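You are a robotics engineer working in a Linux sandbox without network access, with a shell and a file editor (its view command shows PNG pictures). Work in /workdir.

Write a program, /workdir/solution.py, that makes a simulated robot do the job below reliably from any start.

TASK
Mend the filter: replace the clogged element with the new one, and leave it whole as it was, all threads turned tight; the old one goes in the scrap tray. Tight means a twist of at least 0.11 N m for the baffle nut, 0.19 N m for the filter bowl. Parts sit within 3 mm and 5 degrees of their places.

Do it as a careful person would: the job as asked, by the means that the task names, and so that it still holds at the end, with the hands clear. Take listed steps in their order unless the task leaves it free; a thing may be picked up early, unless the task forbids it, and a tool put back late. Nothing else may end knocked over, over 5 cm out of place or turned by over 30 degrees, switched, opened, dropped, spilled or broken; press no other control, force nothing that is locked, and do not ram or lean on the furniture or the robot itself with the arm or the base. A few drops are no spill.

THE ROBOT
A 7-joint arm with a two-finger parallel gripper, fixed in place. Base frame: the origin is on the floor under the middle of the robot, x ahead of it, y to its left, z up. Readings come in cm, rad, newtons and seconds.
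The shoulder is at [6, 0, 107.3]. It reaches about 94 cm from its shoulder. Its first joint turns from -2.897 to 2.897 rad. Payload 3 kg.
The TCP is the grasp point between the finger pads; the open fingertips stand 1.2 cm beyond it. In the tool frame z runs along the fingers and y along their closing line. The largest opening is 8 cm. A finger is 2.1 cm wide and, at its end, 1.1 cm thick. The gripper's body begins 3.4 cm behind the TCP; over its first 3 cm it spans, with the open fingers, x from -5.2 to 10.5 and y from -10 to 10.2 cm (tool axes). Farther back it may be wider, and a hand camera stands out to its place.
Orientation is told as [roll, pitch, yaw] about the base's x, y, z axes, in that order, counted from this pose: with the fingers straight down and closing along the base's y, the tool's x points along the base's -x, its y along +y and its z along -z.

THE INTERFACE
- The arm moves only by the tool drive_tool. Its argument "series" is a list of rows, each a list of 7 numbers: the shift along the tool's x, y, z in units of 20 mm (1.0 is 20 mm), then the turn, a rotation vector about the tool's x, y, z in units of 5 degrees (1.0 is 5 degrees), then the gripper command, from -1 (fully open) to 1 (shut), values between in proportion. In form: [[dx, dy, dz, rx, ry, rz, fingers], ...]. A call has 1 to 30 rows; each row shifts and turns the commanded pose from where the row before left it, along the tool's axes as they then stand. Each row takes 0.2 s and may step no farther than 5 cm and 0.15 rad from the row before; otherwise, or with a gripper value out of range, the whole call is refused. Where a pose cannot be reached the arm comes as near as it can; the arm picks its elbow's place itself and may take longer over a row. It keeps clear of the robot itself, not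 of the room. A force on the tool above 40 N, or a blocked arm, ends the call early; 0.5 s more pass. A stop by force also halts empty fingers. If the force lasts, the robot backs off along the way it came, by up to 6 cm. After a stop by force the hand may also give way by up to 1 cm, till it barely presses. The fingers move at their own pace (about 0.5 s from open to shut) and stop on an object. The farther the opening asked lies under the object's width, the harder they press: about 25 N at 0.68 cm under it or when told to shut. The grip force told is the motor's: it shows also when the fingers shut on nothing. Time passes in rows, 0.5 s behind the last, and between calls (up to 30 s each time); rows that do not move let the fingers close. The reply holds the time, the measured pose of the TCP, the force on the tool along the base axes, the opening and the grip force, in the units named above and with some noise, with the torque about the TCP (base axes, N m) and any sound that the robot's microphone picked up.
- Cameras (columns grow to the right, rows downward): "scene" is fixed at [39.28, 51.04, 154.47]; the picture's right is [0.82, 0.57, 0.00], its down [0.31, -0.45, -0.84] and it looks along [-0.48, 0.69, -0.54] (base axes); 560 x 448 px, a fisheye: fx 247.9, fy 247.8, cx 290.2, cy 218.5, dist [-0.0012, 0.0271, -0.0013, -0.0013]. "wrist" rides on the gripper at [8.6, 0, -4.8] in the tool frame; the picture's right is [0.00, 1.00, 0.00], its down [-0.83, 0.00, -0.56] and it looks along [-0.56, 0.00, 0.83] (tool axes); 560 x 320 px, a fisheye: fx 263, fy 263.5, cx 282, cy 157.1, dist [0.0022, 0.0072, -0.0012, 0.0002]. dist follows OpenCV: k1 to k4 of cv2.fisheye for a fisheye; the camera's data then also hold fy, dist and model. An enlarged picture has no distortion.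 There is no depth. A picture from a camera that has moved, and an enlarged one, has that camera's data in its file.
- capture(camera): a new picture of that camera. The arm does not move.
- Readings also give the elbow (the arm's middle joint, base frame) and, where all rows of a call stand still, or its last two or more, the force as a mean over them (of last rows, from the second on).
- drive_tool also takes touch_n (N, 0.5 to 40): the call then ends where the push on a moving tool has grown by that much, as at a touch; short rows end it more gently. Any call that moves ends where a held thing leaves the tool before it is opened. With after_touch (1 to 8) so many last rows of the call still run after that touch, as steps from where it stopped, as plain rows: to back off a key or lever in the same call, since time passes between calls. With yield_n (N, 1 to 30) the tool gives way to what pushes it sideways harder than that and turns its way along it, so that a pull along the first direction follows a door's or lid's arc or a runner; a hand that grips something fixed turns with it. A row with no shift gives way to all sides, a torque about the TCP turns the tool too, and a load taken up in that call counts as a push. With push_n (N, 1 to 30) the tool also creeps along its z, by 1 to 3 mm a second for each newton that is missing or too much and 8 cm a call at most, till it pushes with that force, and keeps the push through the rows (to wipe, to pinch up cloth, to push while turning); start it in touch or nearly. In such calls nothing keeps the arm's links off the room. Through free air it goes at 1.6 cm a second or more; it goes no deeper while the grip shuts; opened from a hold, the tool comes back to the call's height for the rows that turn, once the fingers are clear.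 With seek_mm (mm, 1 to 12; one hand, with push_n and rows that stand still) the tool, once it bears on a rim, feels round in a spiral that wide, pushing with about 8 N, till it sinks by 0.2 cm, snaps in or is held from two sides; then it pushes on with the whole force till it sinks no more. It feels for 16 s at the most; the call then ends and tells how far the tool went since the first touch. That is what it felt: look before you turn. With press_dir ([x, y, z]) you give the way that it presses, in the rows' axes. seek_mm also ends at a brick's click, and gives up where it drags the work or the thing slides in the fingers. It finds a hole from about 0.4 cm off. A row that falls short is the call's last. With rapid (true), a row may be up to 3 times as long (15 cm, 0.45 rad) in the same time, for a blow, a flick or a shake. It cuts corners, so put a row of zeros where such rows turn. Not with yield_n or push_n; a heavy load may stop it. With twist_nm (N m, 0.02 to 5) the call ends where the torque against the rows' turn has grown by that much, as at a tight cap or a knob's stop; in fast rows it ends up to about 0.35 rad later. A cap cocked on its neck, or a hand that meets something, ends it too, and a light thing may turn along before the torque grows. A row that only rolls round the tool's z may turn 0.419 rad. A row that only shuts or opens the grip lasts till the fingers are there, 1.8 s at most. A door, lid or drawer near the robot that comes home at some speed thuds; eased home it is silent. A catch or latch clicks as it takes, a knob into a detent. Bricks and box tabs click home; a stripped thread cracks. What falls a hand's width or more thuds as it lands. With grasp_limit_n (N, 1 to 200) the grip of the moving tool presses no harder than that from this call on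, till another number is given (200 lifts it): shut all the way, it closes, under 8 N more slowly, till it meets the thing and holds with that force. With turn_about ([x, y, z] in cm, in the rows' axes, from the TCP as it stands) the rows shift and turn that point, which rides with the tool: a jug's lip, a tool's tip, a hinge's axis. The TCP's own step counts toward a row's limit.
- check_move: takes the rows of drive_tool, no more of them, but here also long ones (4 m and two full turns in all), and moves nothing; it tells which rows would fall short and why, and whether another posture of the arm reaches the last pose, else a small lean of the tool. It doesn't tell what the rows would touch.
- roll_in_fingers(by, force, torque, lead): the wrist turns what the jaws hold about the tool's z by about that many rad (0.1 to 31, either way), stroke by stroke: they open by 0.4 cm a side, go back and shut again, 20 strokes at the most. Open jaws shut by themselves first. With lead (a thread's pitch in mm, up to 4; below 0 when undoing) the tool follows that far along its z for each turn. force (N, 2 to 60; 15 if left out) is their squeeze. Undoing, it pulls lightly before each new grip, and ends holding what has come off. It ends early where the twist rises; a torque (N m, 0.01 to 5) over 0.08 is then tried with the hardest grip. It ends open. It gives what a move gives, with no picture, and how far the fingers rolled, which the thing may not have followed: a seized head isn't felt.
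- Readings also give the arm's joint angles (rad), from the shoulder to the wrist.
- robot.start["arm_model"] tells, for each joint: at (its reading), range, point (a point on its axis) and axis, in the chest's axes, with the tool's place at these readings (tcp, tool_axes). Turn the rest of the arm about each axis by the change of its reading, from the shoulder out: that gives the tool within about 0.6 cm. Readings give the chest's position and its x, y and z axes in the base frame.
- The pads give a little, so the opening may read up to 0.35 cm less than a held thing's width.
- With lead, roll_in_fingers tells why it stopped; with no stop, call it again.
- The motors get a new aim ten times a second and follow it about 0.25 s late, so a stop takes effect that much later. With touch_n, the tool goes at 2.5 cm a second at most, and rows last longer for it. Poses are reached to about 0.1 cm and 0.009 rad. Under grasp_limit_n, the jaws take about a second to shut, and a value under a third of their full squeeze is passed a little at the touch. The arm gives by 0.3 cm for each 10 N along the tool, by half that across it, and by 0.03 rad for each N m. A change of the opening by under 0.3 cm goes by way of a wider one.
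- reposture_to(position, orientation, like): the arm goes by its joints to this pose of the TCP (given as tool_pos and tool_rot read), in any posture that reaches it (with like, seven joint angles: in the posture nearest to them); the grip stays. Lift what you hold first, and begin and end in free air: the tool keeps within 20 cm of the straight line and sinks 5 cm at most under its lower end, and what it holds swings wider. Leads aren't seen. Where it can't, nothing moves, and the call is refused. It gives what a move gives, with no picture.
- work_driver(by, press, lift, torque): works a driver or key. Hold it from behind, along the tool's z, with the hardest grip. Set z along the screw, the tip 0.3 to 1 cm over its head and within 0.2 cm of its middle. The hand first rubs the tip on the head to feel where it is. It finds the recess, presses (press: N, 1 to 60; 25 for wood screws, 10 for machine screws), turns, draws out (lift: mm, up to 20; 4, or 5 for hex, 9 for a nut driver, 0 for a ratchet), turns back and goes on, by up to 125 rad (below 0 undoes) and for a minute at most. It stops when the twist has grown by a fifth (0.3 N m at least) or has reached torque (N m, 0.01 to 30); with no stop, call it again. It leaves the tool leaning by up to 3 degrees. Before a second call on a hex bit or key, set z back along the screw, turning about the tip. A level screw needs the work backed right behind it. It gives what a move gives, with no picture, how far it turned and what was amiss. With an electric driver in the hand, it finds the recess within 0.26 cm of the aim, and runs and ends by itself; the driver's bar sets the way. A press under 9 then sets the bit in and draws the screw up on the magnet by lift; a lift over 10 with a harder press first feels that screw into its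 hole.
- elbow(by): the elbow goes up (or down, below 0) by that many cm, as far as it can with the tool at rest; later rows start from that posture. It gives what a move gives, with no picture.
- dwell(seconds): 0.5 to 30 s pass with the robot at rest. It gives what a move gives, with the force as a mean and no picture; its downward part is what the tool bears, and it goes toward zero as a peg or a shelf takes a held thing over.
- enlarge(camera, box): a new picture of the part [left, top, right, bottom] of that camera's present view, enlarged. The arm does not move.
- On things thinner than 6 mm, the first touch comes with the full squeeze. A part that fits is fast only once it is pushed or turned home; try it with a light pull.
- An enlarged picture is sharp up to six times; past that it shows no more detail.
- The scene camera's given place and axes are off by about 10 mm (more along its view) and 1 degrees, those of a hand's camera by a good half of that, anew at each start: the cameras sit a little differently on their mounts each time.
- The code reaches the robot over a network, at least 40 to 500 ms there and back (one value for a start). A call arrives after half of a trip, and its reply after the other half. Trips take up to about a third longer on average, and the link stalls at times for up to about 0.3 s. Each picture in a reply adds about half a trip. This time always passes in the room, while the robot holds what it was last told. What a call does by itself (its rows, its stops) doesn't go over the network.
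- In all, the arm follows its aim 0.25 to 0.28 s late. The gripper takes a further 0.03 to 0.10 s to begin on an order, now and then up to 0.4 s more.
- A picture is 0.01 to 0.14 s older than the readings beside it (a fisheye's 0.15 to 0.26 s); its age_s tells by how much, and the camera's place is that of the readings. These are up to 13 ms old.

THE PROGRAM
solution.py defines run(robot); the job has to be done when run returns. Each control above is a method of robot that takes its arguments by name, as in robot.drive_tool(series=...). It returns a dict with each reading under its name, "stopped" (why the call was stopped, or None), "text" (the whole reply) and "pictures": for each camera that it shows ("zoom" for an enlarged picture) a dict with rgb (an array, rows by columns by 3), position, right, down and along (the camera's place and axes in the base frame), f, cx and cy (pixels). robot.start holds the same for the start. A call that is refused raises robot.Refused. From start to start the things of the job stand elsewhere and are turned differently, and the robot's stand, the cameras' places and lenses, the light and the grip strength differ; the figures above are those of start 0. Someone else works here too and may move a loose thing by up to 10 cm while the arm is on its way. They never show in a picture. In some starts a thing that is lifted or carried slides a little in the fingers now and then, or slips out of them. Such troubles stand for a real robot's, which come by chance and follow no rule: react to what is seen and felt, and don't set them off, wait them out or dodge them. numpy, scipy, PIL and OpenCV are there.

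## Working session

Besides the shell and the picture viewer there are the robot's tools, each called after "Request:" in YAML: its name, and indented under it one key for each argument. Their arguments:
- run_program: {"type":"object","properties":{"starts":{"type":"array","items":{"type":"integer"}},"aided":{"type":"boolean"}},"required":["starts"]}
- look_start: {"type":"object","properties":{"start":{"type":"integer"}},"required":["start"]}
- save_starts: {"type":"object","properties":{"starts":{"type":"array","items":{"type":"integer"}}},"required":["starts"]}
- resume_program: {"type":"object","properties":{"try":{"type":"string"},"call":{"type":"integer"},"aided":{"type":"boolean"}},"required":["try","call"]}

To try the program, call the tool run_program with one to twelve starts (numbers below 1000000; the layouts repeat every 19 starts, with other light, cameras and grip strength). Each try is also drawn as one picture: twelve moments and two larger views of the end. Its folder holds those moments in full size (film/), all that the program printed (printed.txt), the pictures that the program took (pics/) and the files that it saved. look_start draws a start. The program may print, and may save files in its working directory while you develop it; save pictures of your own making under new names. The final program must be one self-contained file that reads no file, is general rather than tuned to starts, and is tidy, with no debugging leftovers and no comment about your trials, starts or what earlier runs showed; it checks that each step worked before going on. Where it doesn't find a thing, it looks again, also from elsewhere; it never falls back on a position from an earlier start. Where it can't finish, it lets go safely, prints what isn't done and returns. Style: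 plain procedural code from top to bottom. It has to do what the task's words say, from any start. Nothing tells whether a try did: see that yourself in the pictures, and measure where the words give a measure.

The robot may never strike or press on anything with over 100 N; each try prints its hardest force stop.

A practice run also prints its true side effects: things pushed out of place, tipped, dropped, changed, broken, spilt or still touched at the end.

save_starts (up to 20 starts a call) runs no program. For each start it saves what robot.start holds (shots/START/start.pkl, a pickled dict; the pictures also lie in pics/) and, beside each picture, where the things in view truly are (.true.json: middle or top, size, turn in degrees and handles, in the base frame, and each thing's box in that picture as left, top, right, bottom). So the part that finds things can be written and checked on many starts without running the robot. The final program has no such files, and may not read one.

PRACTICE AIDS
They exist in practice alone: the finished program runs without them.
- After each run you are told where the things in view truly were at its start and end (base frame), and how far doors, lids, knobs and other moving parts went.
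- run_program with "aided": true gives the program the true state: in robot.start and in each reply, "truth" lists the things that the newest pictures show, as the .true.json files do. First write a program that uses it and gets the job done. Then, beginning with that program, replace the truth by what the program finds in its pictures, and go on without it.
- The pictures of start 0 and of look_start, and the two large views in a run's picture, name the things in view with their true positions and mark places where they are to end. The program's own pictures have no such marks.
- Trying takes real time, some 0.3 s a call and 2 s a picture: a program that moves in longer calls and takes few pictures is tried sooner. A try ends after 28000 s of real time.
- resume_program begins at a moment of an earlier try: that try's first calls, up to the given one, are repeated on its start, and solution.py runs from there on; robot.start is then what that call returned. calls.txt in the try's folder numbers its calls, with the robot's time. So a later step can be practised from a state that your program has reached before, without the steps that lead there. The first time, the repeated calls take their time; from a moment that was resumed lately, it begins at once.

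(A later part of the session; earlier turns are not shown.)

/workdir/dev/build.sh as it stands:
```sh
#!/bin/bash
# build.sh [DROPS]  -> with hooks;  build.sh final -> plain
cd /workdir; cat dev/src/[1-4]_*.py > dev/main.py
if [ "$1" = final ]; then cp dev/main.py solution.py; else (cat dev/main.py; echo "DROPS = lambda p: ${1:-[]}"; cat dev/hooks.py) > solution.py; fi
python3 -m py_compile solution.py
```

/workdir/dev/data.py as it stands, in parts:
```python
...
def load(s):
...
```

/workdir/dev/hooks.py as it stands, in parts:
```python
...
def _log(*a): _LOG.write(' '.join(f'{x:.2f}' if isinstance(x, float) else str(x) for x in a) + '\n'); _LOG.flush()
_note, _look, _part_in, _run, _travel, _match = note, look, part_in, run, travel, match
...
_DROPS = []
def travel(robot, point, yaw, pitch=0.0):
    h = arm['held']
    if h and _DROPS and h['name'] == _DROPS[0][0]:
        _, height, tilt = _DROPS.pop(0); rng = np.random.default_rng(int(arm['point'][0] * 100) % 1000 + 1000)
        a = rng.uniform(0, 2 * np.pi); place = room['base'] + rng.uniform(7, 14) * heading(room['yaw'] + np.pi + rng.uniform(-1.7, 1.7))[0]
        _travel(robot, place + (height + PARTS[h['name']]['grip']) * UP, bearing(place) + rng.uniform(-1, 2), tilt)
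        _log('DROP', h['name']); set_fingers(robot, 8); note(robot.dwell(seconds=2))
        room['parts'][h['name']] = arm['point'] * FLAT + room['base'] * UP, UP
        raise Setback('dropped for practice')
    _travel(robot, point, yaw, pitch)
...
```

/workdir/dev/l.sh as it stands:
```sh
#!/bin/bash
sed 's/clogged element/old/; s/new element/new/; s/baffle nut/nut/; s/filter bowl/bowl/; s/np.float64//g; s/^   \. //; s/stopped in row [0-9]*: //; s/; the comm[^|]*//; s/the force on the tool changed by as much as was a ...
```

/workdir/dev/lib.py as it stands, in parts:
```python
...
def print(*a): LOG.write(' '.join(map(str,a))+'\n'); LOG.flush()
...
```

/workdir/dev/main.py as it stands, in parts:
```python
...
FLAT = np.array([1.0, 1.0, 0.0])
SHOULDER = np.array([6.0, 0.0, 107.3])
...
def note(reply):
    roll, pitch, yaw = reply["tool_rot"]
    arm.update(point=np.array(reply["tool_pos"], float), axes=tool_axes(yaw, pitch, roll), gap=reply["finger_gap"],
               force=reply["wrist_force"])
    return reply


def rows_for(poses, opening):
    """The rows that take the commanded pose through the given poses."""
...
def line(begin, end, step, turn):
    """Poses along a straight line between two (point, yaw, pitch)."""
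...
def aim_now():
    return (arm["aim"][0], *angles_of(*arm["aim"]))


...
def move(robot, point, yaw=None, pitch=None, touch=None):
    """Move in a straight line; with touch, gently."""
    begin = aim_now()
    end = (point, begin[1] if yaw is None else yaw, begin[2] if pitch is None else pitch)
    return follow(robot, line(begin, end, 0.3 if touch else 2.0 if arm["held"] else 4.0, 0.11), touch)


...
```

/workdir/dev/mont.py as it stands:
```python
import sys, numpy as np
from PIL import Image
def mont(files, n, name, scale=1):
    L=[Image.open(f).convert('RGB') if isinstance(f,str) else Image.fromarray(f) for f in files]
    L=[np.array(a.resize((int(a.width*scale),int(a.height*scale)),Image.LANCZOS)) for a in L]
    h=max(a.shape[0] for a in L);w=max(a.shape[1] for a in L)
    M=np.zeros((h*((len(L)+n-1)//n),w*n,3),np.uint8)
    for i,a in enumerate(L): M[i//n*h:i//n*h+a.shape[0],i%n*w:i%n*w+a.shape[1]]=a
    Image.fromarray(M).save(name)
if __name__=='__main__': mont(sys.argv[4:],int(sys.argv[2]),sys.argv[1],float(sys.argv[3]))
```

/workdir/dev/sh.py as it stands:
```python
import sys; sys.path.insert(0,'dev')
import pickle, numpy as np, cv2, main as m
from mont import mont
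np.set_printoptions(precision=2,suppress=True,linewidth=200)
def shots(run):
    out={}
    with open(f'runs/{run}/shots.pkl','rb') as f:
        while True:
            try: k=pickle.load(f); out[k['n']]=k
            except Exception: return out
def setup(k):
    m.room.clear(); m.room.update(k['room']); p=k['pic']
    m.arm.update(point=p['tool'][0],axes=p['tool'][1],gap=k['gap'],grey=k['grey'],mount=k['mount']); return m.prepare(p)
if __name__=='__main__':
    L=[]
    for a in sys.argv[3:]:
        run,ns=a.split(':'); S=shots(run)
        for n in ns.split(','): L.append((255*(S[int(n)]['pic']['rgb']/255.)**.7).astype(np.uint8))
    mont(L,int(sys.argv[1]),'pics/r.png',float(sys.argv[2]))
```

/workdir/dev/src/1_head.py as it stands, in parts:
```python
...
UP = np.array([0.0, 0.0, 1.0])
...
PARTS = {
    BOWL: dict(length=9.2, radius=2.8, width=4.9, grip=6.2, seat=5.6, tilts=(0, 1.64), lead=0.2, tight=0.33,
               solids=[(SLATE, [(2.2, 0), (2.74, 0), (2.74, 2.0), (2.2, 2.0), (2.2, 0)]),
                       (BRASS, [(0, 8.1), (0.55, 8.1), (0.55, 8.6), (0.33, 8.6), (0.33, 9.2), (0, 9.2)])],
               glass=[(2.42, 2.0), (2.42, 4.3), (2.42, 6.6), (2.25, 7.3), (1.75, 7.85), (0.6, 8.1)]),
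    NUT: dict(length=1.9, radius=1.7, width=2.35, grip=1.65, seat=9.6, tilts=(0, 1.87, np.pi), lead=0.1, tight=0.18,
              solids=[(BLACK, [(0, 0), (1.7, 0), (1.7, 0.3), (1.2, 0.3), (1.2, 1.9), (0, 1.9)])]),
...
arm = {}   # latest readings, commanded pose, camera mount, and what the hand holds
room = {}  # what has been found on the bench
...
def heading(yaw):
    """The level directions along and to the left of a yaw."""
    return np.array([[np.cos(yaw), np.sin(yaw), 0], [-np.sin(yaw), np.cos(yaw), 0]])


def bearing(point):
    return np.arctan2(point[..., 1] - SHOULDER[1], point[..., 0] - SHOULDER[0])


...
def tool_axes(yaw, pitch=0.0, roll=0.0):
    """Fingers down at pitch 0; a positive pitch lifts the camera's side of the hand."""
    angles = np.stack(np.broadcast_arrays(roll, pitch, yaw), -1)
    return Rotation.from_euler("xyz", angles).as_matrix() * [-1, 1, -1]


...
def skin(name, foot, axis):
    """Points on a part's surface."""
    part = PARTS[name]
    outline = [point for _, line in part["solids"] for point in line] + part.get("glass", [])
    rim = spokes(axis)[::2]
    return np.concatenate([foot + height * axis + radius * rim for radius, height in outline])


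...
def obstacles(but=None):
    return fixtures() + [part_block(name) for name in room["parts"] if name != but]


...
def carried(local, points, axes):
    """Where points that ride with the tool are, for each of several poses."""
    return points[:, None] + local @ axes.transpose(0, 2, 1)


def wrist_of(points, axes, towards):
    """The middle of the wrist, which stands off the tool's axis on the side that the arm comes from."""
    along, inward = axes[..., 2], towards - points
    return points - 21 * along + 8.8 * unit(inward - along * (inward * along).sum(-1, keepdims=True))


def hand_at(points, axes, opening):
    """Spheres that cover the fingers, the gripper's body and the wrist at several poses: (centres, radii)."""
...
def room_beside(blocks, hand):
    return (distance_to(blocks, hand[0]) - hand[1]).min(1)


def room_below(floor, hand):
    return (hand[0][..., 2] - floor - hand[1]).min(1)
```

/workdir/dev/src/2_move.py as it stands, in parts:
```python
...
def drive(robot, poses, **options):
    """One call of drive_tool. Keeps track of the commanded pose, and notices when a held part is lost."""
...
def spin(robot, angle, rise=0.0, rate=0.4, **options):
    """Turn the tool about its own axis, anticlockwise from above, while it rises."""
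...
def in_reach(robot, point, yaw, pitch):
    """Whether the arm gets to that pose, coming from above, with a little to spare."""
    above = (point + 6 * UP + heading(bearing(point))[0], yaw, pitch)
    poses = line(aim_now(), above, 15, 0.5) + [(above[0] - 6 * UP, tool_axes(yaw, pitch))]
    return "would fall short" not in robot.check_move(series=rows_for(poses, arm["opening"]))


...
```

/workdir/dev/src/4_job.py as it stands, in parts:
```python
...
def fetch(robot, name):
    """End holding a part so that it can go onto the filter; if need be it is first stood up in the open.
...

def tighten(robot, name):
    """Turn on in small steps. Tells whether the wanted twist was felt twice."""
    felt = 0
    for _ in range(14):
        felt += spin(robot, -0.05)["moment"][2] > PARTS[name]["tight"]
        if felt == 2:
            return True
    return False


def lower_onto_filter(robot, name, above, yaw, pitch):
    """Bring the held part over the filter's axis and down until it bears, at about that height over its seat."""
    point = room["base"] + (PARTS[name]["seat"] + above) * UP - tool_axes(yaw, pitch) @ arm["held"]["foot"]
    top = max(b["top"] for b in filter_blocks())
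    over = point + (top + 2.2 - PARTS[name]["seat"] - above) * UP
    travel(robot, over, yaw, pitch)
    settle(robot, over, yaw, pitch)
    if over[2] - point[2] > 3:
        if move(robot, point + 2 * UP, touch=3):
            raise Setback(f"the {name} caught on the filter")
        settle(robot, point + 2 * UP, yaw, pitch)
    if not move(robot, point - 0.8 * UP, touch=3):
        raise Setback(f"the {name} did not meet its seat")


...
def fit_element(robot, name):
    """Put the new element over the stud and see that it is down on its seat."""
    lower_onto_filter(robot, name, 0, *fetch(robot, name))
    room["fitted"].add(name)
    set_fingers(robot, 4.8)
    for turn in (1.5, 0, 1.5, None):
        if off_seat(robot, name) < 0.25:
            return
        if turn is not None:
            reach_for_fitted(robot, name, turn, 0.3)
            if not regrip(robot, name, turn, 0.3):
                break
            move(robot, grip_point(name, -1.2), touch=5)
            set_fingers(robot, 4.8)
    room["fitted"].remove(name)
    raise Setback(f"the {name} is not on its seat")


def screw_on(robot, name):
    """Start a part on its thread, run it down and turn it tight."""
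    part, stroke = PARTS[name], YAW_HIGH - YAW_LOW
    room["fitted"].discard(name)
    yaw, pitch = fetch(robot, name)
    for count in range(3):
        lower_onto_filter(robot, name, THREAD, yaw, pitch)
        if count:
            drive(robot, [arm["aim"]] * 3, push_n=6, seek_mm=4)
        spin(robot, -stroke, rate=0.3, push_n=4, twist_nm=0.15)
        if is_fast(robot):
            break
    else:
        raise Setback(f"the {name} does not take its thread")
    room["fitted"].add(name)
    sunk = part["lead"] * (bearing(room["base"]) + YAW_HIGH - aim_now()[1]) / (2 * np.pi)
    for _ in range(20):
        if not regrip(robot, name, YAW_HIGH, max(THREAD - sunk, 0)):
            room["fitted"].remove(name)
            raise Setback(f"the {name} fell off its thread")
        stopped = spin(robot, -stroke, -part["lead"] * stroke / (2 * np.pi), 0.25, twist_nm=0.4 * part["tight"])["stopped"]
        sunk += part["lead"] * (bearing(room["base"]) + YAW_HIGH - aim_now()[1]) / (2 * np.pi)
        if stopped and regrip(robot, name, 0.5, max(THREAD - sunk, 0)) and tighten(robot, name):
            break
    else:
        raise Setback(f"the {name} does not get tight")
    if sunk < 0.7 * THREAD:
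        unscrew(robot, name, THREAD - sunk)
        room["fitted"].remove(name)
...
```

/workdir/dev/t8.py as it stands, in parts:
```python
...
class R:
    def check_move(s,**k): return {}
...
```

```bash
cd /workdir && cat > dev/ed.py <<'EOF'
def sub(path, old, new, count=1):
    s=open(path).read(); assert s.count(old)>=1, (path, old[:60]); open(path,'w').write(s.replace(old,new,count))
def cut(path, a, b, new):
    s=open(path).read(); i=s.index(a); j=s.index(b,i) if b else len(s); open(path,'w').write(s[:i]+new+s[j:])
H,M,S,J,K=['/workdir/dev/'+x for x in('src/1_head.py','src/2_move.py','src/3_see.py','src/4_job.py','hooks.py')]
EOF
cd dev && python3 - <<'EOF'
from ed import *
cut(J,'def tighten(','def lower_onto_filter','''def tighten(robot, name):
    """Turn on in small steps. Tells whether the wanted twist was felt three times, or the thread's hard end."""
    tight, felt = PARTS[name]["tight"], 0
    for _ in range(24):
        twist = spin(robot, -0.035)["moment"][2]
        felt += twist > tight
        if felt == 3 or twist > 1.45 * tight:
            return True
    return False


def feel_in(robot, push):
    """Press the held part down and feel round until it sinks or is held from two sides."""
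    drive(robot, [arm["aim"]] * 3, push_n=push, seek_mm=3, press_dir=(-UP @ arm["axes"]).tolist())


''')
sub(H,'tight=0.33','tight=0.3'); sub(H,'tight=0.18','tight=0.17')
sub(J,'drive(robot, [arm["aim"]] * 3, push_n=6, seek_mm=4)','feel_in(robot, 6)')
sub(J,'''*fetch(robot, name))
''','''*fetch(robot, name))
    feel_in(robot, 4)
''')
sub(J,'twist_nm=0.4 * part["tight"]','twist_nm=0.43 * part["tight"]')
cut(K,'        _, height, tilt = _DROPS.pop(0)',"        _log('DROP'",'''        _, height, lean = _DROPS.pop(0); rng = np.random.default_rng(int(arm['point'][0] * 100) % 1000 + 1000)
        tilt = np.clip(np.arctan2(h['axis'][0], -h['axis'][2]) + lean, -.9, 1.35)
        for _ in range(300):
            place = room['base'] + rng.uniform(7, 15) * heading(room['yaw'] + np.pi + rng.uniform(-1.9, 1.9))[0] + (height + PARTS[h['name']]['grip']) * UP; y = bearing(place) + rng.uniform(-1, 3)
            P, A = place[None], tool_axes(y, tilt)[None]; hand = hand_at(P, A, 8.0); load = carried(skin(**h), P, A), .5
            if min(room_beside(obstacles(), hand), room_beside(obstacles(), load), room_below(room['base'][2], hand)) > .5 and in_reach(robot, place, y, tilt): break
            height += .02
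        _travel(robot, place, y, tilt)
''')
EOF
cd .. && bash dev/build.sh "[(BOWL,1,1.2),(NUT,3,1.35),(OLD,3,1.0),(NEW,3,1.0),(NUT,3,2.5)] if p[0]>30 else [(BOWL,7,.2),(NUT,9,.9),(OLD,8,.6),(NEW,8,.6),(NUT,9,1.2)]"
```

```text
(no output)
```

Request:
run_program:
  starts: [23,24,25,28,31,26,27,30]
  aided: true

```text
start 23: the program ran to its end; ended at 1456 s after 828 calls; force stops 0; side effects: air baffle on the floor; picture: runs/017_start23/film.png
truly, at the start (base frame, cm): new element middle [26.1, 59.8, 76.0], turned 136.0 degrees; baffle nut middle [48.8, 55.9, 84.5], turned -45.0 degrees; filter bowl middle [48.8, 55.9, 84.2], turned -45.0 degrees; clogged element middle [48.8, 55.9, 81.6], turned -45.0 degrees; scrap tray top [68.6, 37.5, 74.5], turned -45.0 degrees
truly, at the end (base frame, cm): new element middle [48.8, 55.8, 81.6], turned -180.0 degrees; baffle nut middle [18.8, 36.6, 0.9], turned -71.0 degrees; filter bowl middle [38.1, 72.0, 76.6], turned 19.0 degrees; clogged element middle [66.3, 39.3, 75.9], turned -130.0 degrees; scrap tray top [68.6, 37.5, 74.5], turned -45.0 degrees; scrap tray middle [68.6, 37.5, 75.5], turned -45.0 degrees
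filter bowl: dropped for practice
baffle nut: dropped for practice
clogged element: dropped for practice
new element: dropped for practice
baffle nut: the baffle nut was not found
baffle nut: the baffle nut was not found
baffle nut: the baffle nut was not found
baffle nut: the baffle nut was not found
baffle nut: the baffle nut was not found
baffle nut: the baffle nut was not found
baffle nut: the baffle nut was not found
baffle nut: the baffle nut was not found
Not done: screw the baffle nut tight; screw the bowl tight

start 24: the program ran to its end; ended at 2027 s after 1377 calls; force stops 1, the hardest at 44 N; side effects: air element old on the floor; air element old was dropped, not set down; picture: runs/017_start24/film.png
truly, at the start (base frame, cm): new element middle [35.7, 59.8, 76.0], turned -95.0 degrees; baffle nut middle [45.2, 66.5, 84.5], turned -45.0 degrees; filter bowl middle [45.2, 66.5, 84.2], turned -45.0 degrees; clogged element middle [45.2, 66.5, 81.6], turned -45.0 degrees; scrap tray top [65.0, 48.1, 74.5], turned -45.0 degrees
truly, at the end (base frame, cm): new element middle [45.2, 66.5, 81.6], turned -14.0 degrees; baffle nut middle [45.2, 66.5, 84.5], turned 123.0 degrees; filter bowl middle [32.1, 76.3, 76.6], turned -23.0 degrees; clogged element middle [50.0, 37.4, 2.0], turned 157.0 degrees; scrap tray top [65.0, 48.1, 74.5], turned -45.0 degrees; scrap tray middle [65.0, 48.1, 75.5], turned -45.0 degrees
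filter bowl: dropped for practice
baffle nut: dropped for practice
clogged element: dropped for practice
clogged element: a move was stopped (stopped in row 2: the force on the tool passed its limit at 44 N (the readings are from after the stop); the commanded pose is now the measured one)
clogged element: the clogged element was not found
clogged element: the clogged element was not found
clogged element: the clogged element was not found
clogged element: the clogged element was not found
clogged element: the clogged element was not found
clogged element: the clogged element was not found
clogged element: the clogged element was not found
new element: dropped for practice
baffle nut: dropped for practice
filter bowl: there is no way to grasp the filter bowl where it lies
filter bowl: there is no way to grasp the filter bowl where it lies
filter bowl: there is no way to grasp the filter bowl where it lies
filter bowl: there is no way to grasp the filter bowl where it lies
filter bowl: there is no way to grasp the filter bowl where it lies
filter bowl: there is no way to grasp the filter bowl where it lies
filter bowl: there is no way to grasp the filter bowl where it lies
filter bowl: there is no way to grasp the filter bowl where it lies
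clogged element: the clogged element was not found
clogged element: the clogged element was not found
clogged element: the clogged element was not found
clogged element: the clogged element was not found
clogged element: the clogged element was not found
clogged element: the clogged element was not found
clogged element: the clogged element was not found
clogged element: the clogged element was not found
Not done: screw the bowl tight; put the clogged element in the scrap tray

start 25: the program ran to its end; ended at 1087 s after 633 calls; force stops 0; side effects: none; picture: runs/017_start25/film.png
truly, at the start (base frame, cm): new element middle [43.0, 70.0, 76.0], turned -25.0 degrees; baffle nut middle [52.3, 52.3, 84.5], turned -45.0 degrees; filter bowl middle [52.3, 52.3, 84.2], turned -45.0 degrees; clogged element middle [52.3, 52.3, 81.6], turned -45.0 degrees; scrap tray top [72.1, 33.9, 74.5], turned -45.0 degrees
truly, at the end (base frame, cm): new element middle [52.3, 52.3, 81.6], turned -68.0 degrees; baffle nut middle [52.3, 52.3, 84.5], turned 153.0 degrees; filter bowl middle [52.3, 52.3, 84.2], turned -71.0 degrees; clogged element middle [72.2, 34.2, 76.5], turned 124.0 degrees; scrap tray top [72.1, 33.9, 74.5], turned -45.0 degrees; scrap tray middle [72.1, 33.9, 75.5], turned -45.0 degrees; leaflet middle [87.1, 72.2, 87.3], turned -50.0 degrees
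filter bowl: dropped for practice
baffle nut: dropped for practice
clogged element: dropped for practice
new element: dropped for practice
baffle nut: dropped for practice
The filter is mended.

start 28: the program ran to its end; ended at 1417 s after 774 calls; force stops 0; side effects: air element on the floor; picture: runs/017_start28/film.png
truly, at the start (base frame, cm): new element middle [32.8, 68.5, 76.0], turned 131.0 degrees; baffle nut middle [41.7, 55.9, 84.5], turned -45.0 degrees; filter bowl middle [41.7, 55.9, 84.2], turned -45.0 degrees; clogged element middle [41.7, 55.9, 81.6], turned -45.0 degrees; scrap tray top [61.5, 37.5, 74.5], turned -45.0 degrees
truly, at the end (base frame, cm): baffle nut middle [32.1, 50.1, 75.9], turned 43.0 degrees; filter bowl middle [34.0, 46.5, 76.6], turned -168.0 degrees; clogged element middle [61.7, 37.4, 76.5], turned 23.0 degrees; scrap tray top [61.5, 37.5, 74.5], turned -45.0 degrees; scrap tray middle [61.5, 37.5, 75.5], turned -45.0 degrees
filter bowl: dropped for practice
baffle nut: dropped for practice
clogged element: dropped for practice
new element: dropped for practice
new element: the new element was not found
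new element: the new element was not found
new element: the new element was not found
new element: the new element was not found
new element: the new element was not found
new element: the new element was not found
new element: the new element was not found
Not done: put the new element in; screw the baffle nut tight; screw the bowl tight

start 31: the program ran to its end; ended at 1098 s after 648 calls; force stops 0; side effects: none; picture: runs/017_start31/film.png
truly, at the start (base frame, cm): new element middle [55.8, 61.2, 76.0], turned 10.0 degrees; baffle nut middle [48.8, 48.8, 84.5], turned -45.0 degrees; filter bowl middle [48.8, 48.8, 84.2], turned -45.0 degrees; clogged element middle [48.8, 48.8, 81.6], turned -45.0 degrees; scrap tray top [68.6, 30.4, 74.5], turned -45.0 degrees
truly, at the end (base frame, cm): new element middle [48.8, 48.8, 81.6], turned -178.0 degrees; baffle nut middle [48.8, 48.8, 84.5], turned -45.0 degrees; filter bowl middle [48.8, 48.8, 84.2], turned 139.0 degrees; clogged element middle [67.7, 29.8, 76.5], turned -35.0 degrees; scrap tray top [68.6, 30.4, 74.5], turned -45.0 degrees; scrap tray middle [68.6, 30.4, 75.5], turned -45.0 degrees; leaflet middle [77.3, 65.1, 87.3], turned -55.0 degrees
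filter bowl: dropped for practice
baffle nut: dropped for practice
clogged element: dropped for practice
new element: dropped for practice
baffle nut: dropped for practice
baffle nut: the baffle nut slipped out of the fingers
The filter is mended.

start 26: the program ran to its end; ended at 1355 s after 1413 calls; force stops 0; side effects: none; picture: runs/017_start26/film.png
truly, at the start (base frame, cm): new element middle [26.3, 81.5, 76.0], turned -25.0 degrees; baffle nut middle [34.6, 55.9, 84.5], turned -45.0 degrees; filter bowl middle [34.6, 55.9, 84.2], turned -45.0 degrees; clogged element middle [34.6, 55.9, 81.6], turned -45.0 degrees; scrap tray top [54.4, 37.5, 74.5], turned -45.0 degrees
truly, at the end (base frame, cm): new element middle [34.6, 55.8, 81.6], turned -85.0 degrees; baffle nut middle [34.6, 55.9, 84.5], turned 151.0 degrees; filter bowl middle [21.5, 65.3, 78.6], turned 91.0 degrees; clogged element middle [57.5, 38.2, 75.9], turned 143.0 degrees; scrap tray top [54.5, 37.5, 74.5], turned -45.0 degrees; leaflet middle [55.8, 84.7, 87.3], turned -50.0 degrees
filter bowl: dropped for practice
baffle nut: dropped for practice
clogged element: dropped for practice
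new element: dropped for practice
baffle nut: dropped for practice
baffle nut: there is no way to grasp the filter bowl where it lies
filter bowl: no place to look from is in reach
filter bowl: no place to look from is in reach
filter bowl: no place to look from is in reach
filter bowl: no place to look from is in reach
filter bowl: no place to look from is in reach
filter bowl: no place to look from is in reach
filter bowl: no place to look from is in reach
filter bowl: no place to look from is in reach
clogged element: no place to look from is in reach
clogged element: no place to look from is in reach
clogged element: no place to look from is in reach
clogged element: no place to look from is in reach
clogged element: no place to look from is in reach
clogged element: no place to look from is in reach
clogged element: no place to look from is in reach
clogged element: no place to look from is in reach
Not done: screw the bowl tight; put the clogged element in the scrap tray

start 27: the program ran to its end; ended at 1292 s after 751 calls; force stops 0; side effects: air baffle on the floor; picture: runs/017_start27/film.png
truly, at the start (base frame, cm): new element middle [27.9, 70.6, 76.0], turned 136.0 degrees; baffle nut middle [38.2, 59.4, 84.5], turned -45.0 degrees; filter bowl middle [38.2, 59.4, 84.2], turned -45.0 degrees; clogged element middle [38.2, 59.4, 81.6], turned -45.0 degrees; scrap tray top [58.0, 41.0, 74.5], turned -45.0 degrees
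truly, at the end (base frame, cm): new element middle [38.2, 59.4, 81.6], turned -112.0 degrees; baffle nut middle [-23.9, 49.0, 1.4], turned -85.0 degrees; filter bowl middle [36.8, 71.0, 76.6], turned 125.0 degrees; clogged element middle [58.0, 41.1, 76.5], turned -47.0 degrees; scrap tray top [58.0, 41.0, 74.5], turned -45.0 degrees; scrap tray middle [58.0, 41.0, 75.5], turned -45.0 degrees; leaflet middle [60.6, 77.6, 87.3], turned -57.0 degrees
filter bowl: dropped for practice
baffle nut: dropped for practice
clogged element: dropped for practice
new element: dropped for practice
baffle nut: dropped for practice
baffle nut: the baffle nut was not found
baffle nut: the baffle nut was not found
baffle nut: the baffle nut was not found
baffle nut: the baffle nut was not found
baffle nut: the baffle nut was not found
baffle nut: the baffle nut was not found
baffle nut: the baffle nut was not found
Not done: screw the baffle nut tight; screw the bowl tight

start 30: the program ran to its end; ended at 1172 s after 669 calls; force stops 0; side effects: none; picture: runs/017_start30/film.png
truly, at the start (base frame, cm): new element middle [35.7, 47.8, 76.0], turned 178.0 degrees; baffle nut middle [45.2, 52.3, 84.5], turned -45.0 degrees; filter bowl middle [45.2, 52.3, 84.2], turned -45.0 degrees; clogged element middle [45.2, 52.3, 81.6], turned -45.0 degrees; scrap tray top [65.0, 34.0, 74.5], turned -45.0 degrees
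truly, at the end (base frame, cm): new element middle [45.2, 52.4, 81.6], turned 128.0 degrees; baffle nut middle [45.2, 52.3, 84.5], turned -58.0 degrees; filter bowl middle [45.2, 52.3, 84.2], turned -1.0 degrees; clogged element middle [65.2, 34.1, 76.5], turned 44.0 degrees; scrap tray top [65.0, 34.0, 74.5], turned -45.0 degrees; scrap tray middle [65.0, 34.0, 75.5], turned -45.0 degrees
filter bowl: dropped for practice
baffle nut: dropped for practice
clogged element: dropped for practice
new element: dropped for practice
new element: the new element slipped out of the fingers
baffle nut: dropped for practice
The filter is mended.
```

```bash
cd /workdir && cat > dev/ev.sh <<'EOF'
#!/bin/bash
# ev.sh RUN FROM TO [pattern of call lines to keep]
awk -v a=$2 -v b=$3 -v p="${4:-STOP|thud}" '{ if ($1=="." || $1 ~ /^>/ || $1=="!!" || $1=="SEE") t=$2+0; if (t>=a && t<=b && ($1!="." || $0 ~ p)) print }' /workdir/runs/$1/log.txt | grep -v '^>.*plan_\|^>.*still_there' | bash /workdir/dev/l.sh | sed 's/follow<move<*//; s/ Mz [^ ]*//; s/array//g; s/(\([-0-9.e]*\))/\1/g; s/ cpu [0-9.]*//' | cut -c1-200
EOF
grep -n 'DROP\|passed its limit' runs/017_start24/log.txt | cut -c1-100; n=$(grep -n 'passed its limit' runs/017_start24/log.txt | head -1 | cut -d: -f1); sed -n "$((n-22)),$((n+6))p" runs/017_start24/log.txt | bash dev/l.sh | cut -c1-220
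```

```text
96:DROP filter bowl
216:DROP baffle nut
267:DROP clogged element
330:   . 501.50 follow<move<travel p [45.22 66.49 83.16] r [0.   0.01 1.03] F [ 3.7  6.7 -2.6] Mz -0
331:!! 501.50 find_tray Setback a move was stopped (stopped in row 2: the force on the tool passed i
332:!! 501.50 scrap Setback a move was stopped (stopped in row 2: the force on the tool passed its l
684:DROP new element
783:DROP baffle nut
 SEE 471.90 pic 25 old rad 3 cpu 0.01 NONE scores []
 SEE 471.90 pic 25 old rad 35 cpu 1.11 NONE scores []
477.90 follow<travel<travel p [ 51.42 34.04 107.07] r [-0. 0. 0.65] F [ 0. 0.5 -0.4] Mz -0.04 g 8.00 0.00 
478.80 look<look<open_view p [ 51.43 34.04 107.08] r [-0. 0. 0.65] F [-1. 0.2 1.1] Mz -0.04 g 8.00 0.00 
 SEE 478.80 pic 26 old rad 3 cpu 0.02 NONE scores []
 SEE 478.80 pic 26 old rad 35 cpu 1.10 NONE scores []
>> 478.80 find_tray
482.70 follow<travel<travel p [ 64.05 46.85 106.87] r [-0. -0. 0.68] F [ 0.1 0.8 -0.8] Mz -0.02 g 8.00 0.10 
484.20 follow<move<travel p [63.84 46.68 94.8 ] r [-0. -0. 0.68] F [0.1 0.4 0.3] Mz -0.01 g 8.00 0.10 
485.10 look<look<find_tray p [63.83 46.68 94.81] r [-0. -0. 0.68] F [ 0.6 0.3 -0.5] Mz 0.02 g 8.00 0.00 
>> 485.10 take_from_filter old
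488.30 follow<travel<travel p [45.19 66.53 94.78] r [0. 0. 1.04] F [-0.4 -0.4 -0.6] Mz -0.01 g 8.00 0.00 
489.40 follow<move<travel p [45.3 66.51 89.45] r [0. 0. 1.04] F [-0.3 -0.2 0. ] Mz -0.01 g 8.00 0.10 
490.90 set_fingers<reach_for_fitted<take_from_filter p [45.26 66.46 89.41] r [0. 0. 1.04] F [ 0.3 -0.2 0.3] Mz -0.01 g 4.80 0.00 
491.80 follow<move<settle p [45.23 66.41 87.41] r [-0. -0. 1.04] F [ 0.1 -0.3 0.5] Mz 0.02 g 4.80 0.10 
495.50 follow<move<reach_for_fitted p [45.27 66.39 83.07] r [-0.01 -0. 1.04] F [-0.1 0.5 -0.3] Mz -0.01 g 4.80 0.10 
497.00 set_fingers<regrip<take_from_filter p [45.27 66.39 83.06] r [-0.01 -0. 1.04] F [ 0.9 -0.3 -1.1] Mz 0.02 g 4.40 0.10 
497.90 spin<regrip<take_from_filter p [45.27 66.39 83.06] r [-0.01 -0. 1.04] F [ 0.4 -0.4 1.1] Mz 0.01 g 4.40 0.00 
498.80 follow<move<settle p [45.23 66.48 83.17] r [0. 0. 1.04] F [-0.2 -0.2 -1.1] Mz -0.03 g 4.40 0.00 
500.30 set_fingers<take_hold<regrip p [45.22 66.49 83.16] r [0. 0. 1.03] F [-0.4 0. -0.3] Mz -0.20 g 0.53 36.70 
> 500.30 scrap old
>> 500.30 find_tray
501.50 follow<move<travel p [45.22 66.49 83.16] r [0. 0.01 1.03] F [ 3.7 6.7 -2.6] Mz -0.02 g 0.53 37.00 STOP the force on the tool passed its limit at 44 N (the readings are from af 
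!! 501.50 find_tray Setback a move was stopped (the force on the tool passed its limit at 44 N (the readings are from after the stop)
!! 501.50 scrap Setback a move was stopped (the force on the tool passed its limit at 44 N (the readings are from after the stop)
> 501.50 clear_hand
503.60 set_fingers<clear_hand p [45.22 66.49 83.16] r [0. 0.01 1.03] F [0.3 0.1 0.5] Mz -0.03 g 4.95 0.10 
510.40 follow<move<clear_hand p [45.31 66.48 92.3 ] r [0. 0.01 1.03] F [-0.1 -0.3 0.7] Mz 0.00 g 4.95 0.00 
512.50 follow<move<clear_hand p [45.24 66.45 94.34] r [0. 0.01 1.03] F [ 0.4 0.1 -0.4] Mz 0.00 g 4.95 0.00 
```

```bash
cd /workdir && n=$(grep -n 'no place to look' runs/017_start26/log.txt | head -1 | cut -d: -f1); sed -n "$((n-40)),$((n+4))p" runs/017_start26/log.txt | bash dev/l.sh | cut -c1-200; grep -n 'check_move' runs/017_start26/calls.txt | tail -1 | cut -c1-400; tail -3 runs/017_start26/calls.txt | cut -c1-300
```

```text
 = tighten True
1240.70 set_fingers<screw_on p [34.61 55.8 85.23] r [ 0. -0. 1.35] F [ 0.1 -0.7 -0.6] Mz -0.01 g 5.42 0.10 
1241.80 follow<move<screw_on p [34.7 55.89 91.21] r [ 0. -0. 1.35] F [ 0.4 0.3 -0.3] Mz -0.01 g 5.42 0.10 
> 1241.80 screw_on bowl
>> 1241.80 fetch bowl
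>>> 1241.80 pick bowl
>>>> 1241.80 locate bowl
1243.40 set_fingers<locate<pick p [34.59 55.87 91.18] r [ 0. -0. 1.35] F [0.7 0.2 0.3] Mz 0.01 g 7.99 0.00 
1244.80 follow<move<travel p [34.65 55.94 95.4 ] r [ 0. -0. 1.35] F [-0.2 1. -0.2] Mz 0.03 g 7.99 0.20 
1246.60 follow<travel<travel p [42.5 43.89 95.4 ] r [ 0. -0. 0.88] F [ 0.6 -0.1 -0.3] Mz 0.00 g 7.99 0.10 
1247.50 look<look<open_view p [42.49 43.92 95.4 ] r [-0. 0. 0.89] F [ 0.2 -0.2 -0.2] Mz 0.00 g 7.99 0.10 
 SEE 1247.50 pic 58 bowl rad 3 cpu 1.26 OK scores [(0.71, 94), (0.4, 0)] at [47.13 49.63 76.49] yaw 44.20 err [ 0.03 0.03 -0.11] true tilt 94 138.00
>>>> 1247.50 plan_grasp bowl True
 = plan_grasp ((array([48.49, 50.95, 76.36]), (3.91), (-0.44), (7.23)), [])
1256.30 follow<travel<travel p [48.52 50.94 95.48] r [ 0.01 -0.45 -2.37] F [ 0.8 -0.5 0.1] Mz -0.02 g 7.99 0.20 
1257.70 follow<move<travel p [48.48 50.93 88.31] r [ 0. -0.46 -2.37] F [ 0.3 -0.5 -1. ] Mz 0.02 g 7.99 0.10 
1259.20 set_fingers<pick<fetch p [48.48 50.95 88.36] r [ 0. -0.46 -2.37] F [-0.6 -0.5 0.1] Mz 0.02 g 7.19 0.00 
1260.00 follow<move<pick p [48.55 50.99 86.4 ] r [ 0. -0.46 -2.37] F [ 0.8 0.3 -0.1] Mz 0.00 g 7.19 0.10 
>>>> 1260.00 still_there bowl
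1261.00 look<look<still_there p [48.54 50.97 86.36] r [ 0. -0.46 -2.37] F [0.2 0.6 0.1] Mz 0.01 g 7.19 0.00 
 NEAR pic 59 bowl 0.68 err [-0.05 0.06 -0.11]
 = still_there True
1263.40 follow<move<settle p [48.4 51.07 86.26] r [ 0. -0.46 -2.37] F [0.1 1. 0.3] Mz -0.01 g 7.19 0.10 
1264.40 follow<move<settle p [48.4 51.04 86.33] r [-0. -0.44 -2.37] F [ 0.6 -0.2 -0.6] Mz 0.02 g 7.19 0.00 
1271.20 follow<move<pick p [48.52 51.09 77.65] r [-0. -0.44 -2.37] F [ 1.2 -0.5 -0.2] Mz 0.02 g 7.19 0.00 
1272.80 follow<move<pick p [48.47 51.05 76.3 ] r [ 0.01 -0.45 -2.37] F [-0.7 -0.7 -0.2] Mz 0.01 g 7.19 0.10 
1274.20 set_fingers<take_hold<pick p [48.46 51.09 76.35] r [ 0.01 -0.45 -2.37] F [ 0. -0.1 1.1] Mz 0.00 g 4.89 35.50 
1276.00 follow<move<pick p [48.5 51.06 77.88] r [ 0.01 -0.45 -2.37] F [ 0.3 -0.3 -0.4] Mz 0.03 g 4.89 35.40 | off [-1.9 -0. 0.56] tilt 94 yaw 139.00
>>> 1276.00 put_down
>>>> 1276.00 plan_release
 = plan_release (array([22.04, 65.91, 80.63]), (3.91), (1.17), (0.02), (2.70))
1279.00 follow<move<travel p [48.48 51.12 82. ] r [ 0. -0.45 -2.37] F [-0.3 -0.1 -0.4] Mz 0.01 g 4.89 35.60 | off [-1.91 0.06 0.59] tilt 94 yaw 139.00
1283.70 follow<travel<travel p [22.03 65.9 83.28] r [-0.01 1.17 -2.38] F [-0.5 0.2 0.2] Mz 0.01 g 4.89 35.40 | off [-1.91 0.06 0.56] tilt 1 yaw 91.00
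1286.00 follow<move<put_down p [21.63 65.53 83.94] r [-0.02 1.18 -2.39] F [-0.7 -0.7 -0.3] Mz -0.01 g 4.89 36.10 STOP the arm was blocked (forearm on something outside)| off [-1.95 0.02 0.62] tilt 1 y
1288.30 set_fingers<put_down<fetch p [21.54 65.49 83.95] r [-0.02 1.18 -2.39] F [-0.5 0.4 -0.4] Mz -0.03 g 5.50 0.00 
1289.80 set_fingers<put_down<fetch p [21.52 65.57 83.93] r [-0.02 1.18 -2.39] F [ 0.3 -1.3 0.8] Mz 0.01 g 7.08 0.00 
1290.80 follow<move<put_down p [21.61 65.42 87.96] r [-0.01 1.17 -2.4 ] F [-0.8 -0.1 0.1] Mz -0.03 g 7.08 0.20 
>>> 1290.80 pick bowl
>>>> 1290.80 locate bowl
1292.30 set_fingers<locate<pick p [21.63 65.43 87.98] r [-0.01 1.17 -2.4 ] F [-1.2 0.1 -0.1] Mz -0.01 g 7.99 0.10 
!! 1292.30 locate Setback no place to look from is in reach
!! 1292.30 pick Setback no place to look from is in reach
!! 1292.30 fetch Setback no place to look from is in reach
!! 1292.30 screw_on Setback no place to look from is in reach
> 1292.30 clear_hand
1411:1411 1352.2 s check_move
1411 1352.2 s check_move
1412 1353.5 s drive_tool
1413 1354.9 s drive_tool
```

```bash
cd /workdir && grep -n ' 128[3-9]\.\| 127[69]\.' runs/017_start26/calls.txt | cut -c1-60; cat > solution.py <<'EOF'
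import numpy as np
from PIL import Image
def run(robot):
    s=robot.start; print(s['text'][:900])
    r=robot.enlarge(camera='scene',box=[60,60,260,220]); Image.fromarray(r['pictures']['zoom']['rgb']).save('z1.png')
    r=robot.drive_tool(series=[[0,0,0,0,0,0,1]]); print(r['text'][:700])
EOF
```

```text
1252:1252 1276.0 s drive_tool
1253:1253 1276.8 s check_move
1254:1254 1279.0 s drive_tool
1255:1255 1283.7 s drive_tool
1256:1256 1286.0 s drive_tool
1257:1257 1288.3 s drive_tool
1258:1258 1289.8 s drive_tool
```

Request:
resume_program:
  try: "017_start26"
  call: 1256

```text
start 26: the program ran to its end; ended at 1264 s after 2 calls; force stops 0; side effects: none; picture: runs/018_start26/film.png
truly, at the start (base frame, cm): new element middle [26.3, 81.5, 76.0], turned -25.0 degrees; baffle nut middle [34.6, 55.9, 84.5], turned -45.0 degrees; filter bowl middle [34.6, 55.9, 84.2], turned -45.0 degrees; clogged element middle [34.6, 55.9, 81.6], turned -45.0 degrees; scrap tray top [54.4, 37.5, 74.5], turned -45.0 degrees
truly, at the end (base frame, cm): new element middle [23.4, 52.8, 75.4], turned -53.0 degrees; baffle nut middle [37.2, 30.5, 74.9], turned 49.0 degrees; filter bowl middle [42.9, 49.7, 76.6], turned -65.0 degrees; clogged element middle [29.1, 62.7, 76.0], turned 141.0 degrees; scrap tray top [54.4, 37.5, 74.5], turned -45.0 degrees; leaflet middle [55.8, 84.7, 87.3], turned -50.0 degrees
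clock: 1262.0
tool_pos: [31.38, 75.33, 83.97]
tool_rot: [-0.038, 1.243, -3.051]
wrist_force: [-0.6, -0.4, -0.2]
moment: [-0.01, -0.03, -0.01]
finger_gap: 0.0
finger_force: 27.6
joint angles: [1.496, 1.105, -0.089, 1.173, -1.403, 1.126, -0.922]
elbow: [9.1, 31.9, 114.04]
joints allow a turn about the tool's z of: [2.967, -2.618]
chest position: [0.0, -0.0, 107.3]
chest axes: [[1.0, 0.0, 0.0], [0.0, 1.0, 0.0], [0.0, 0.0, 1.0]]
clock: 1263.7
tool_pos: [31.38, 75.32, 83.97]
tool_rot: [-0.038, 1.243, -3.051]
wrist_force: [-1.0, 0.1, 0.3]
mean force: [0.0, -0.09, 0.0]
moment: [-0.01, 0.02, 0.02]
finger_gap: 0.0
finger_force: 27.8
joint angles: [1.496, 1.105, -0.089, 1.173, -1.403, 1.126, -0.922]
elbow: [9.1, 31.9, 114.04]
joints allow a turn about the tool's z of: [2.967, -2.618]
chest position: [0.0, -0.0, 107.3]
chest axes: [[1.0, 0.0, 0.0], [0.0, 1.0, 0.0], [0.0, 0.0, 1.0]]
```

```bash
cd /workdir && bash dev/build.sh && cat dev/main.py > solution.py && cat >> solution.py <<'EOF'

import pickle
def run(robot):
    note(robot.start); arm.update(aim=(arm["point"], arm["axes"]), opening=8.0, held=None); out=[]
    def rec(tag):
        r=drive(robot,[arm['aim']]); out.append((tag,{k:v for k,v in r.items() if k not in('pictures','truth')})); return r
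    def go(p,y,pi,tag):
        p=np.array(p,float)
        ok=in_reach(robot,p,y,pi)
        if not ok: out.append((tag+' unreach',None)); return False
        try: move(robot,p,y,pi)
        except Setback as e: out.append((tag+' '+str(e),None))
        rec(tag); return True
    go([42.5,43.9,105],.88,0,'a'); go([48.5,51,105],3.91,-.45,'b'); go([48.5,51,92],3.91,-.45,'c'); go([22,65.9,95],3.91,1.17,'d'); rec('d2')
    from PIL import Image
    Image.fromarray(robot.capture(camera='scene')['pictures']['scene']['rgb']).save('z1.png')
    print(robot.check_move(series=rows_for(line(aim_now(),(np.array([20,60,105.]),1.3,0),15,.5),8))['text'])
    move(robot,arm['aim'][0]+10*UP); move(robot,arm['aim'][0],pitch=0); rec('e'); go([30,45,105],1.0,0,'f')
    for R in(50,66):
        P=SHOULDER*FLAT+R*heading(.95)[0]+100*UP
        for pi in(.9,-.8):
            for t in np.arange(-1.7,3.5,.52):
                if go(P,.95+t,pi,f'{R} {pi} {t:.1f}'):
                    move(robot,P,pitch=0); go(P,.95,0,'home')
    pickle.dump((robot.start['arm_model'],out),open('sweep.pkl','wb'))
EOF
```

```text
(no output)
```

Request:
run_program:
  starts: [26]
  aided: true

```text
start 26: the program ran to its end; ended at 448 s after 263 calls; force stops 0; side effects: none; picture: runs/019_start26/film.png
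truly, at the start (base frame, cm): new element middle [26.3, 81.5, 76.0], turned -25.0 degrees; baffle nut middle [34.6, 55.9, 84.5], turned -45.0 degrees; filter bowl middle [34.6, 55.9, 84.2], turned -45.0 degrees; clogged element middle [34.6, 55.9, 81.6], turned -45.0 degrees; scrap tray top [54.4, 37.5, 74.5], turned -45.0 degrees
truly, at the end (base frame, cm): new element middle [26.3, 81.5, 76.0], turned -25.0 degrees; baffle nut middle [34.6, 55.9, 84.5], turned -45.0 degrees; filter bowl middle [34.6, 55.9, 84.2], turned -45.0 degrees; clogged element middle [34.6, 55.9, 81.6], turned -45.0 degrees; scrap tray top [54.4, 37.5, 74.5], turned -45.0 degrees; scrap tray middle [54.4, 37.5, 75.5], turned -45.0 degrees; leaflet middle [55.8, 84.7, 87.3], turned -50.0 degrees
every row is in reach
```

```bash
cd /workdir && cat > dev/t9.py <<'EOF'
from sh import *
from scipy.spatial.transform import Rotation as Rot
model,out=pickle.load(open(sys.argv[1],'rb'))
if len(sys.argv)>2: print(model); print(out[0][1].keys())
def fk(q):
    Js=model['joints']; R=np.eye(3); t=np.zeros(3); P=[]
    for j,a in zip(Js,q):
        p=R@np.array(j['point'])+t; ax=R@np.array(j['axis']); P.append(p+[0,0,107.3])
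        D=Rot.from_rotvec(ax*(a-j['at'])).as_matrix(); R=D@R; t=D@(t-p)+p
    return np.array(P), R@np.array(model['tcp'])+t+[0,0,107.3]
for tag,r in out:
    if r is None: print(tag); continue
    if tag=='home' and len(sys.argv)<4: continue
    q=r['joint angles']; P,tcp=fk(q); p=np.array(r['tool_pos']); ro,pi,ya=r['tool_rot']; A=m.tool_axes(ya,pi,ro)
    print(tag,'q',np.array(q),'elbow',np.round(np.array(r['elbow'])-p),'W',np.round(P[5]-p),'model',np.round(m.wrist_of(p,A,m.SHOULDER+30*m.UP)-p),'%.1f'%np.linalg.norm(tcp-p))
EOF
python3 dev/t9.py runs/019_start26/sweep.pkl v 2>&1 | cut -c1-1500
```

```text
{'at': [1.00636, -0.20193, 0.82851, 2.23996, 0.17157, 1.04563, 1.73765], 'range': [[-2.86234, 2.86234], [-1.72788, 1.72788], [-2.86234, 2.86234], [0.10472, 3.03687], [-2.86234, 2.86234], [-0.57596, 3.12414], [-3.64774, 2.07694]], 'point': [[6.0, 0.0, 0.0], [6.0, 0.0, 0.0], [2.61, -5.36, 30.96], [0.4, 2.51, 32.08], [-7.2, 39.06, 19.86], [-7.2, 39.06, 19.86], [-8.66, 47.74, 9.16]], 'axis': [[0.0, 0.0, 1.0], [-0.8449, 0.5349, 0.0], [-0.1073, -0.1695, 0.9797], [-0.9573, -0.2483, -0.1478], [-0.1439, 0.8532, -0.5014], [-0.9861, -0.1663, -0.0001], [0.0001, 0.0, -1.0]], 'slides': [False, False, False, False, False, False, False], 'tcp': [-8.66, 47.74, -0.84], 'tool_axes': [[-1.0, -0.0003, -0.0001], [-0.0003, 1.0, 0.0], [0.0001, 0.0, -1.0]]}
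dict_keys(['stopped', 'text', 'clock', 'tool_pos', 'tool_rot', 'wrist_force', 'mean force', 'moment', 'finger_gap', 'finger_force', 'joint angles', 'elbow', "joints allow a turn about the tool's z of", 'chest position', 'chest axes'])
Traceback (most recent call last):
  File "/workdir/dev/t9.py", line 14, in <module>
    q=r['joint angles']; P,tcp=fk(q); p=np.array(r['tool_pos']); ro,pi,ya=r['tool_rot']; A=m.tool_axes(ya,pi,ro)
                               ~~^^^
  File "/workdir/dev/t9.py", line 6, in fk
    Js=model['joints']; R=np.eye(3); t=np.zeros(3); P=[]
       ~~~~~^^^^^^^^^^
KeyError: 'joints'
```

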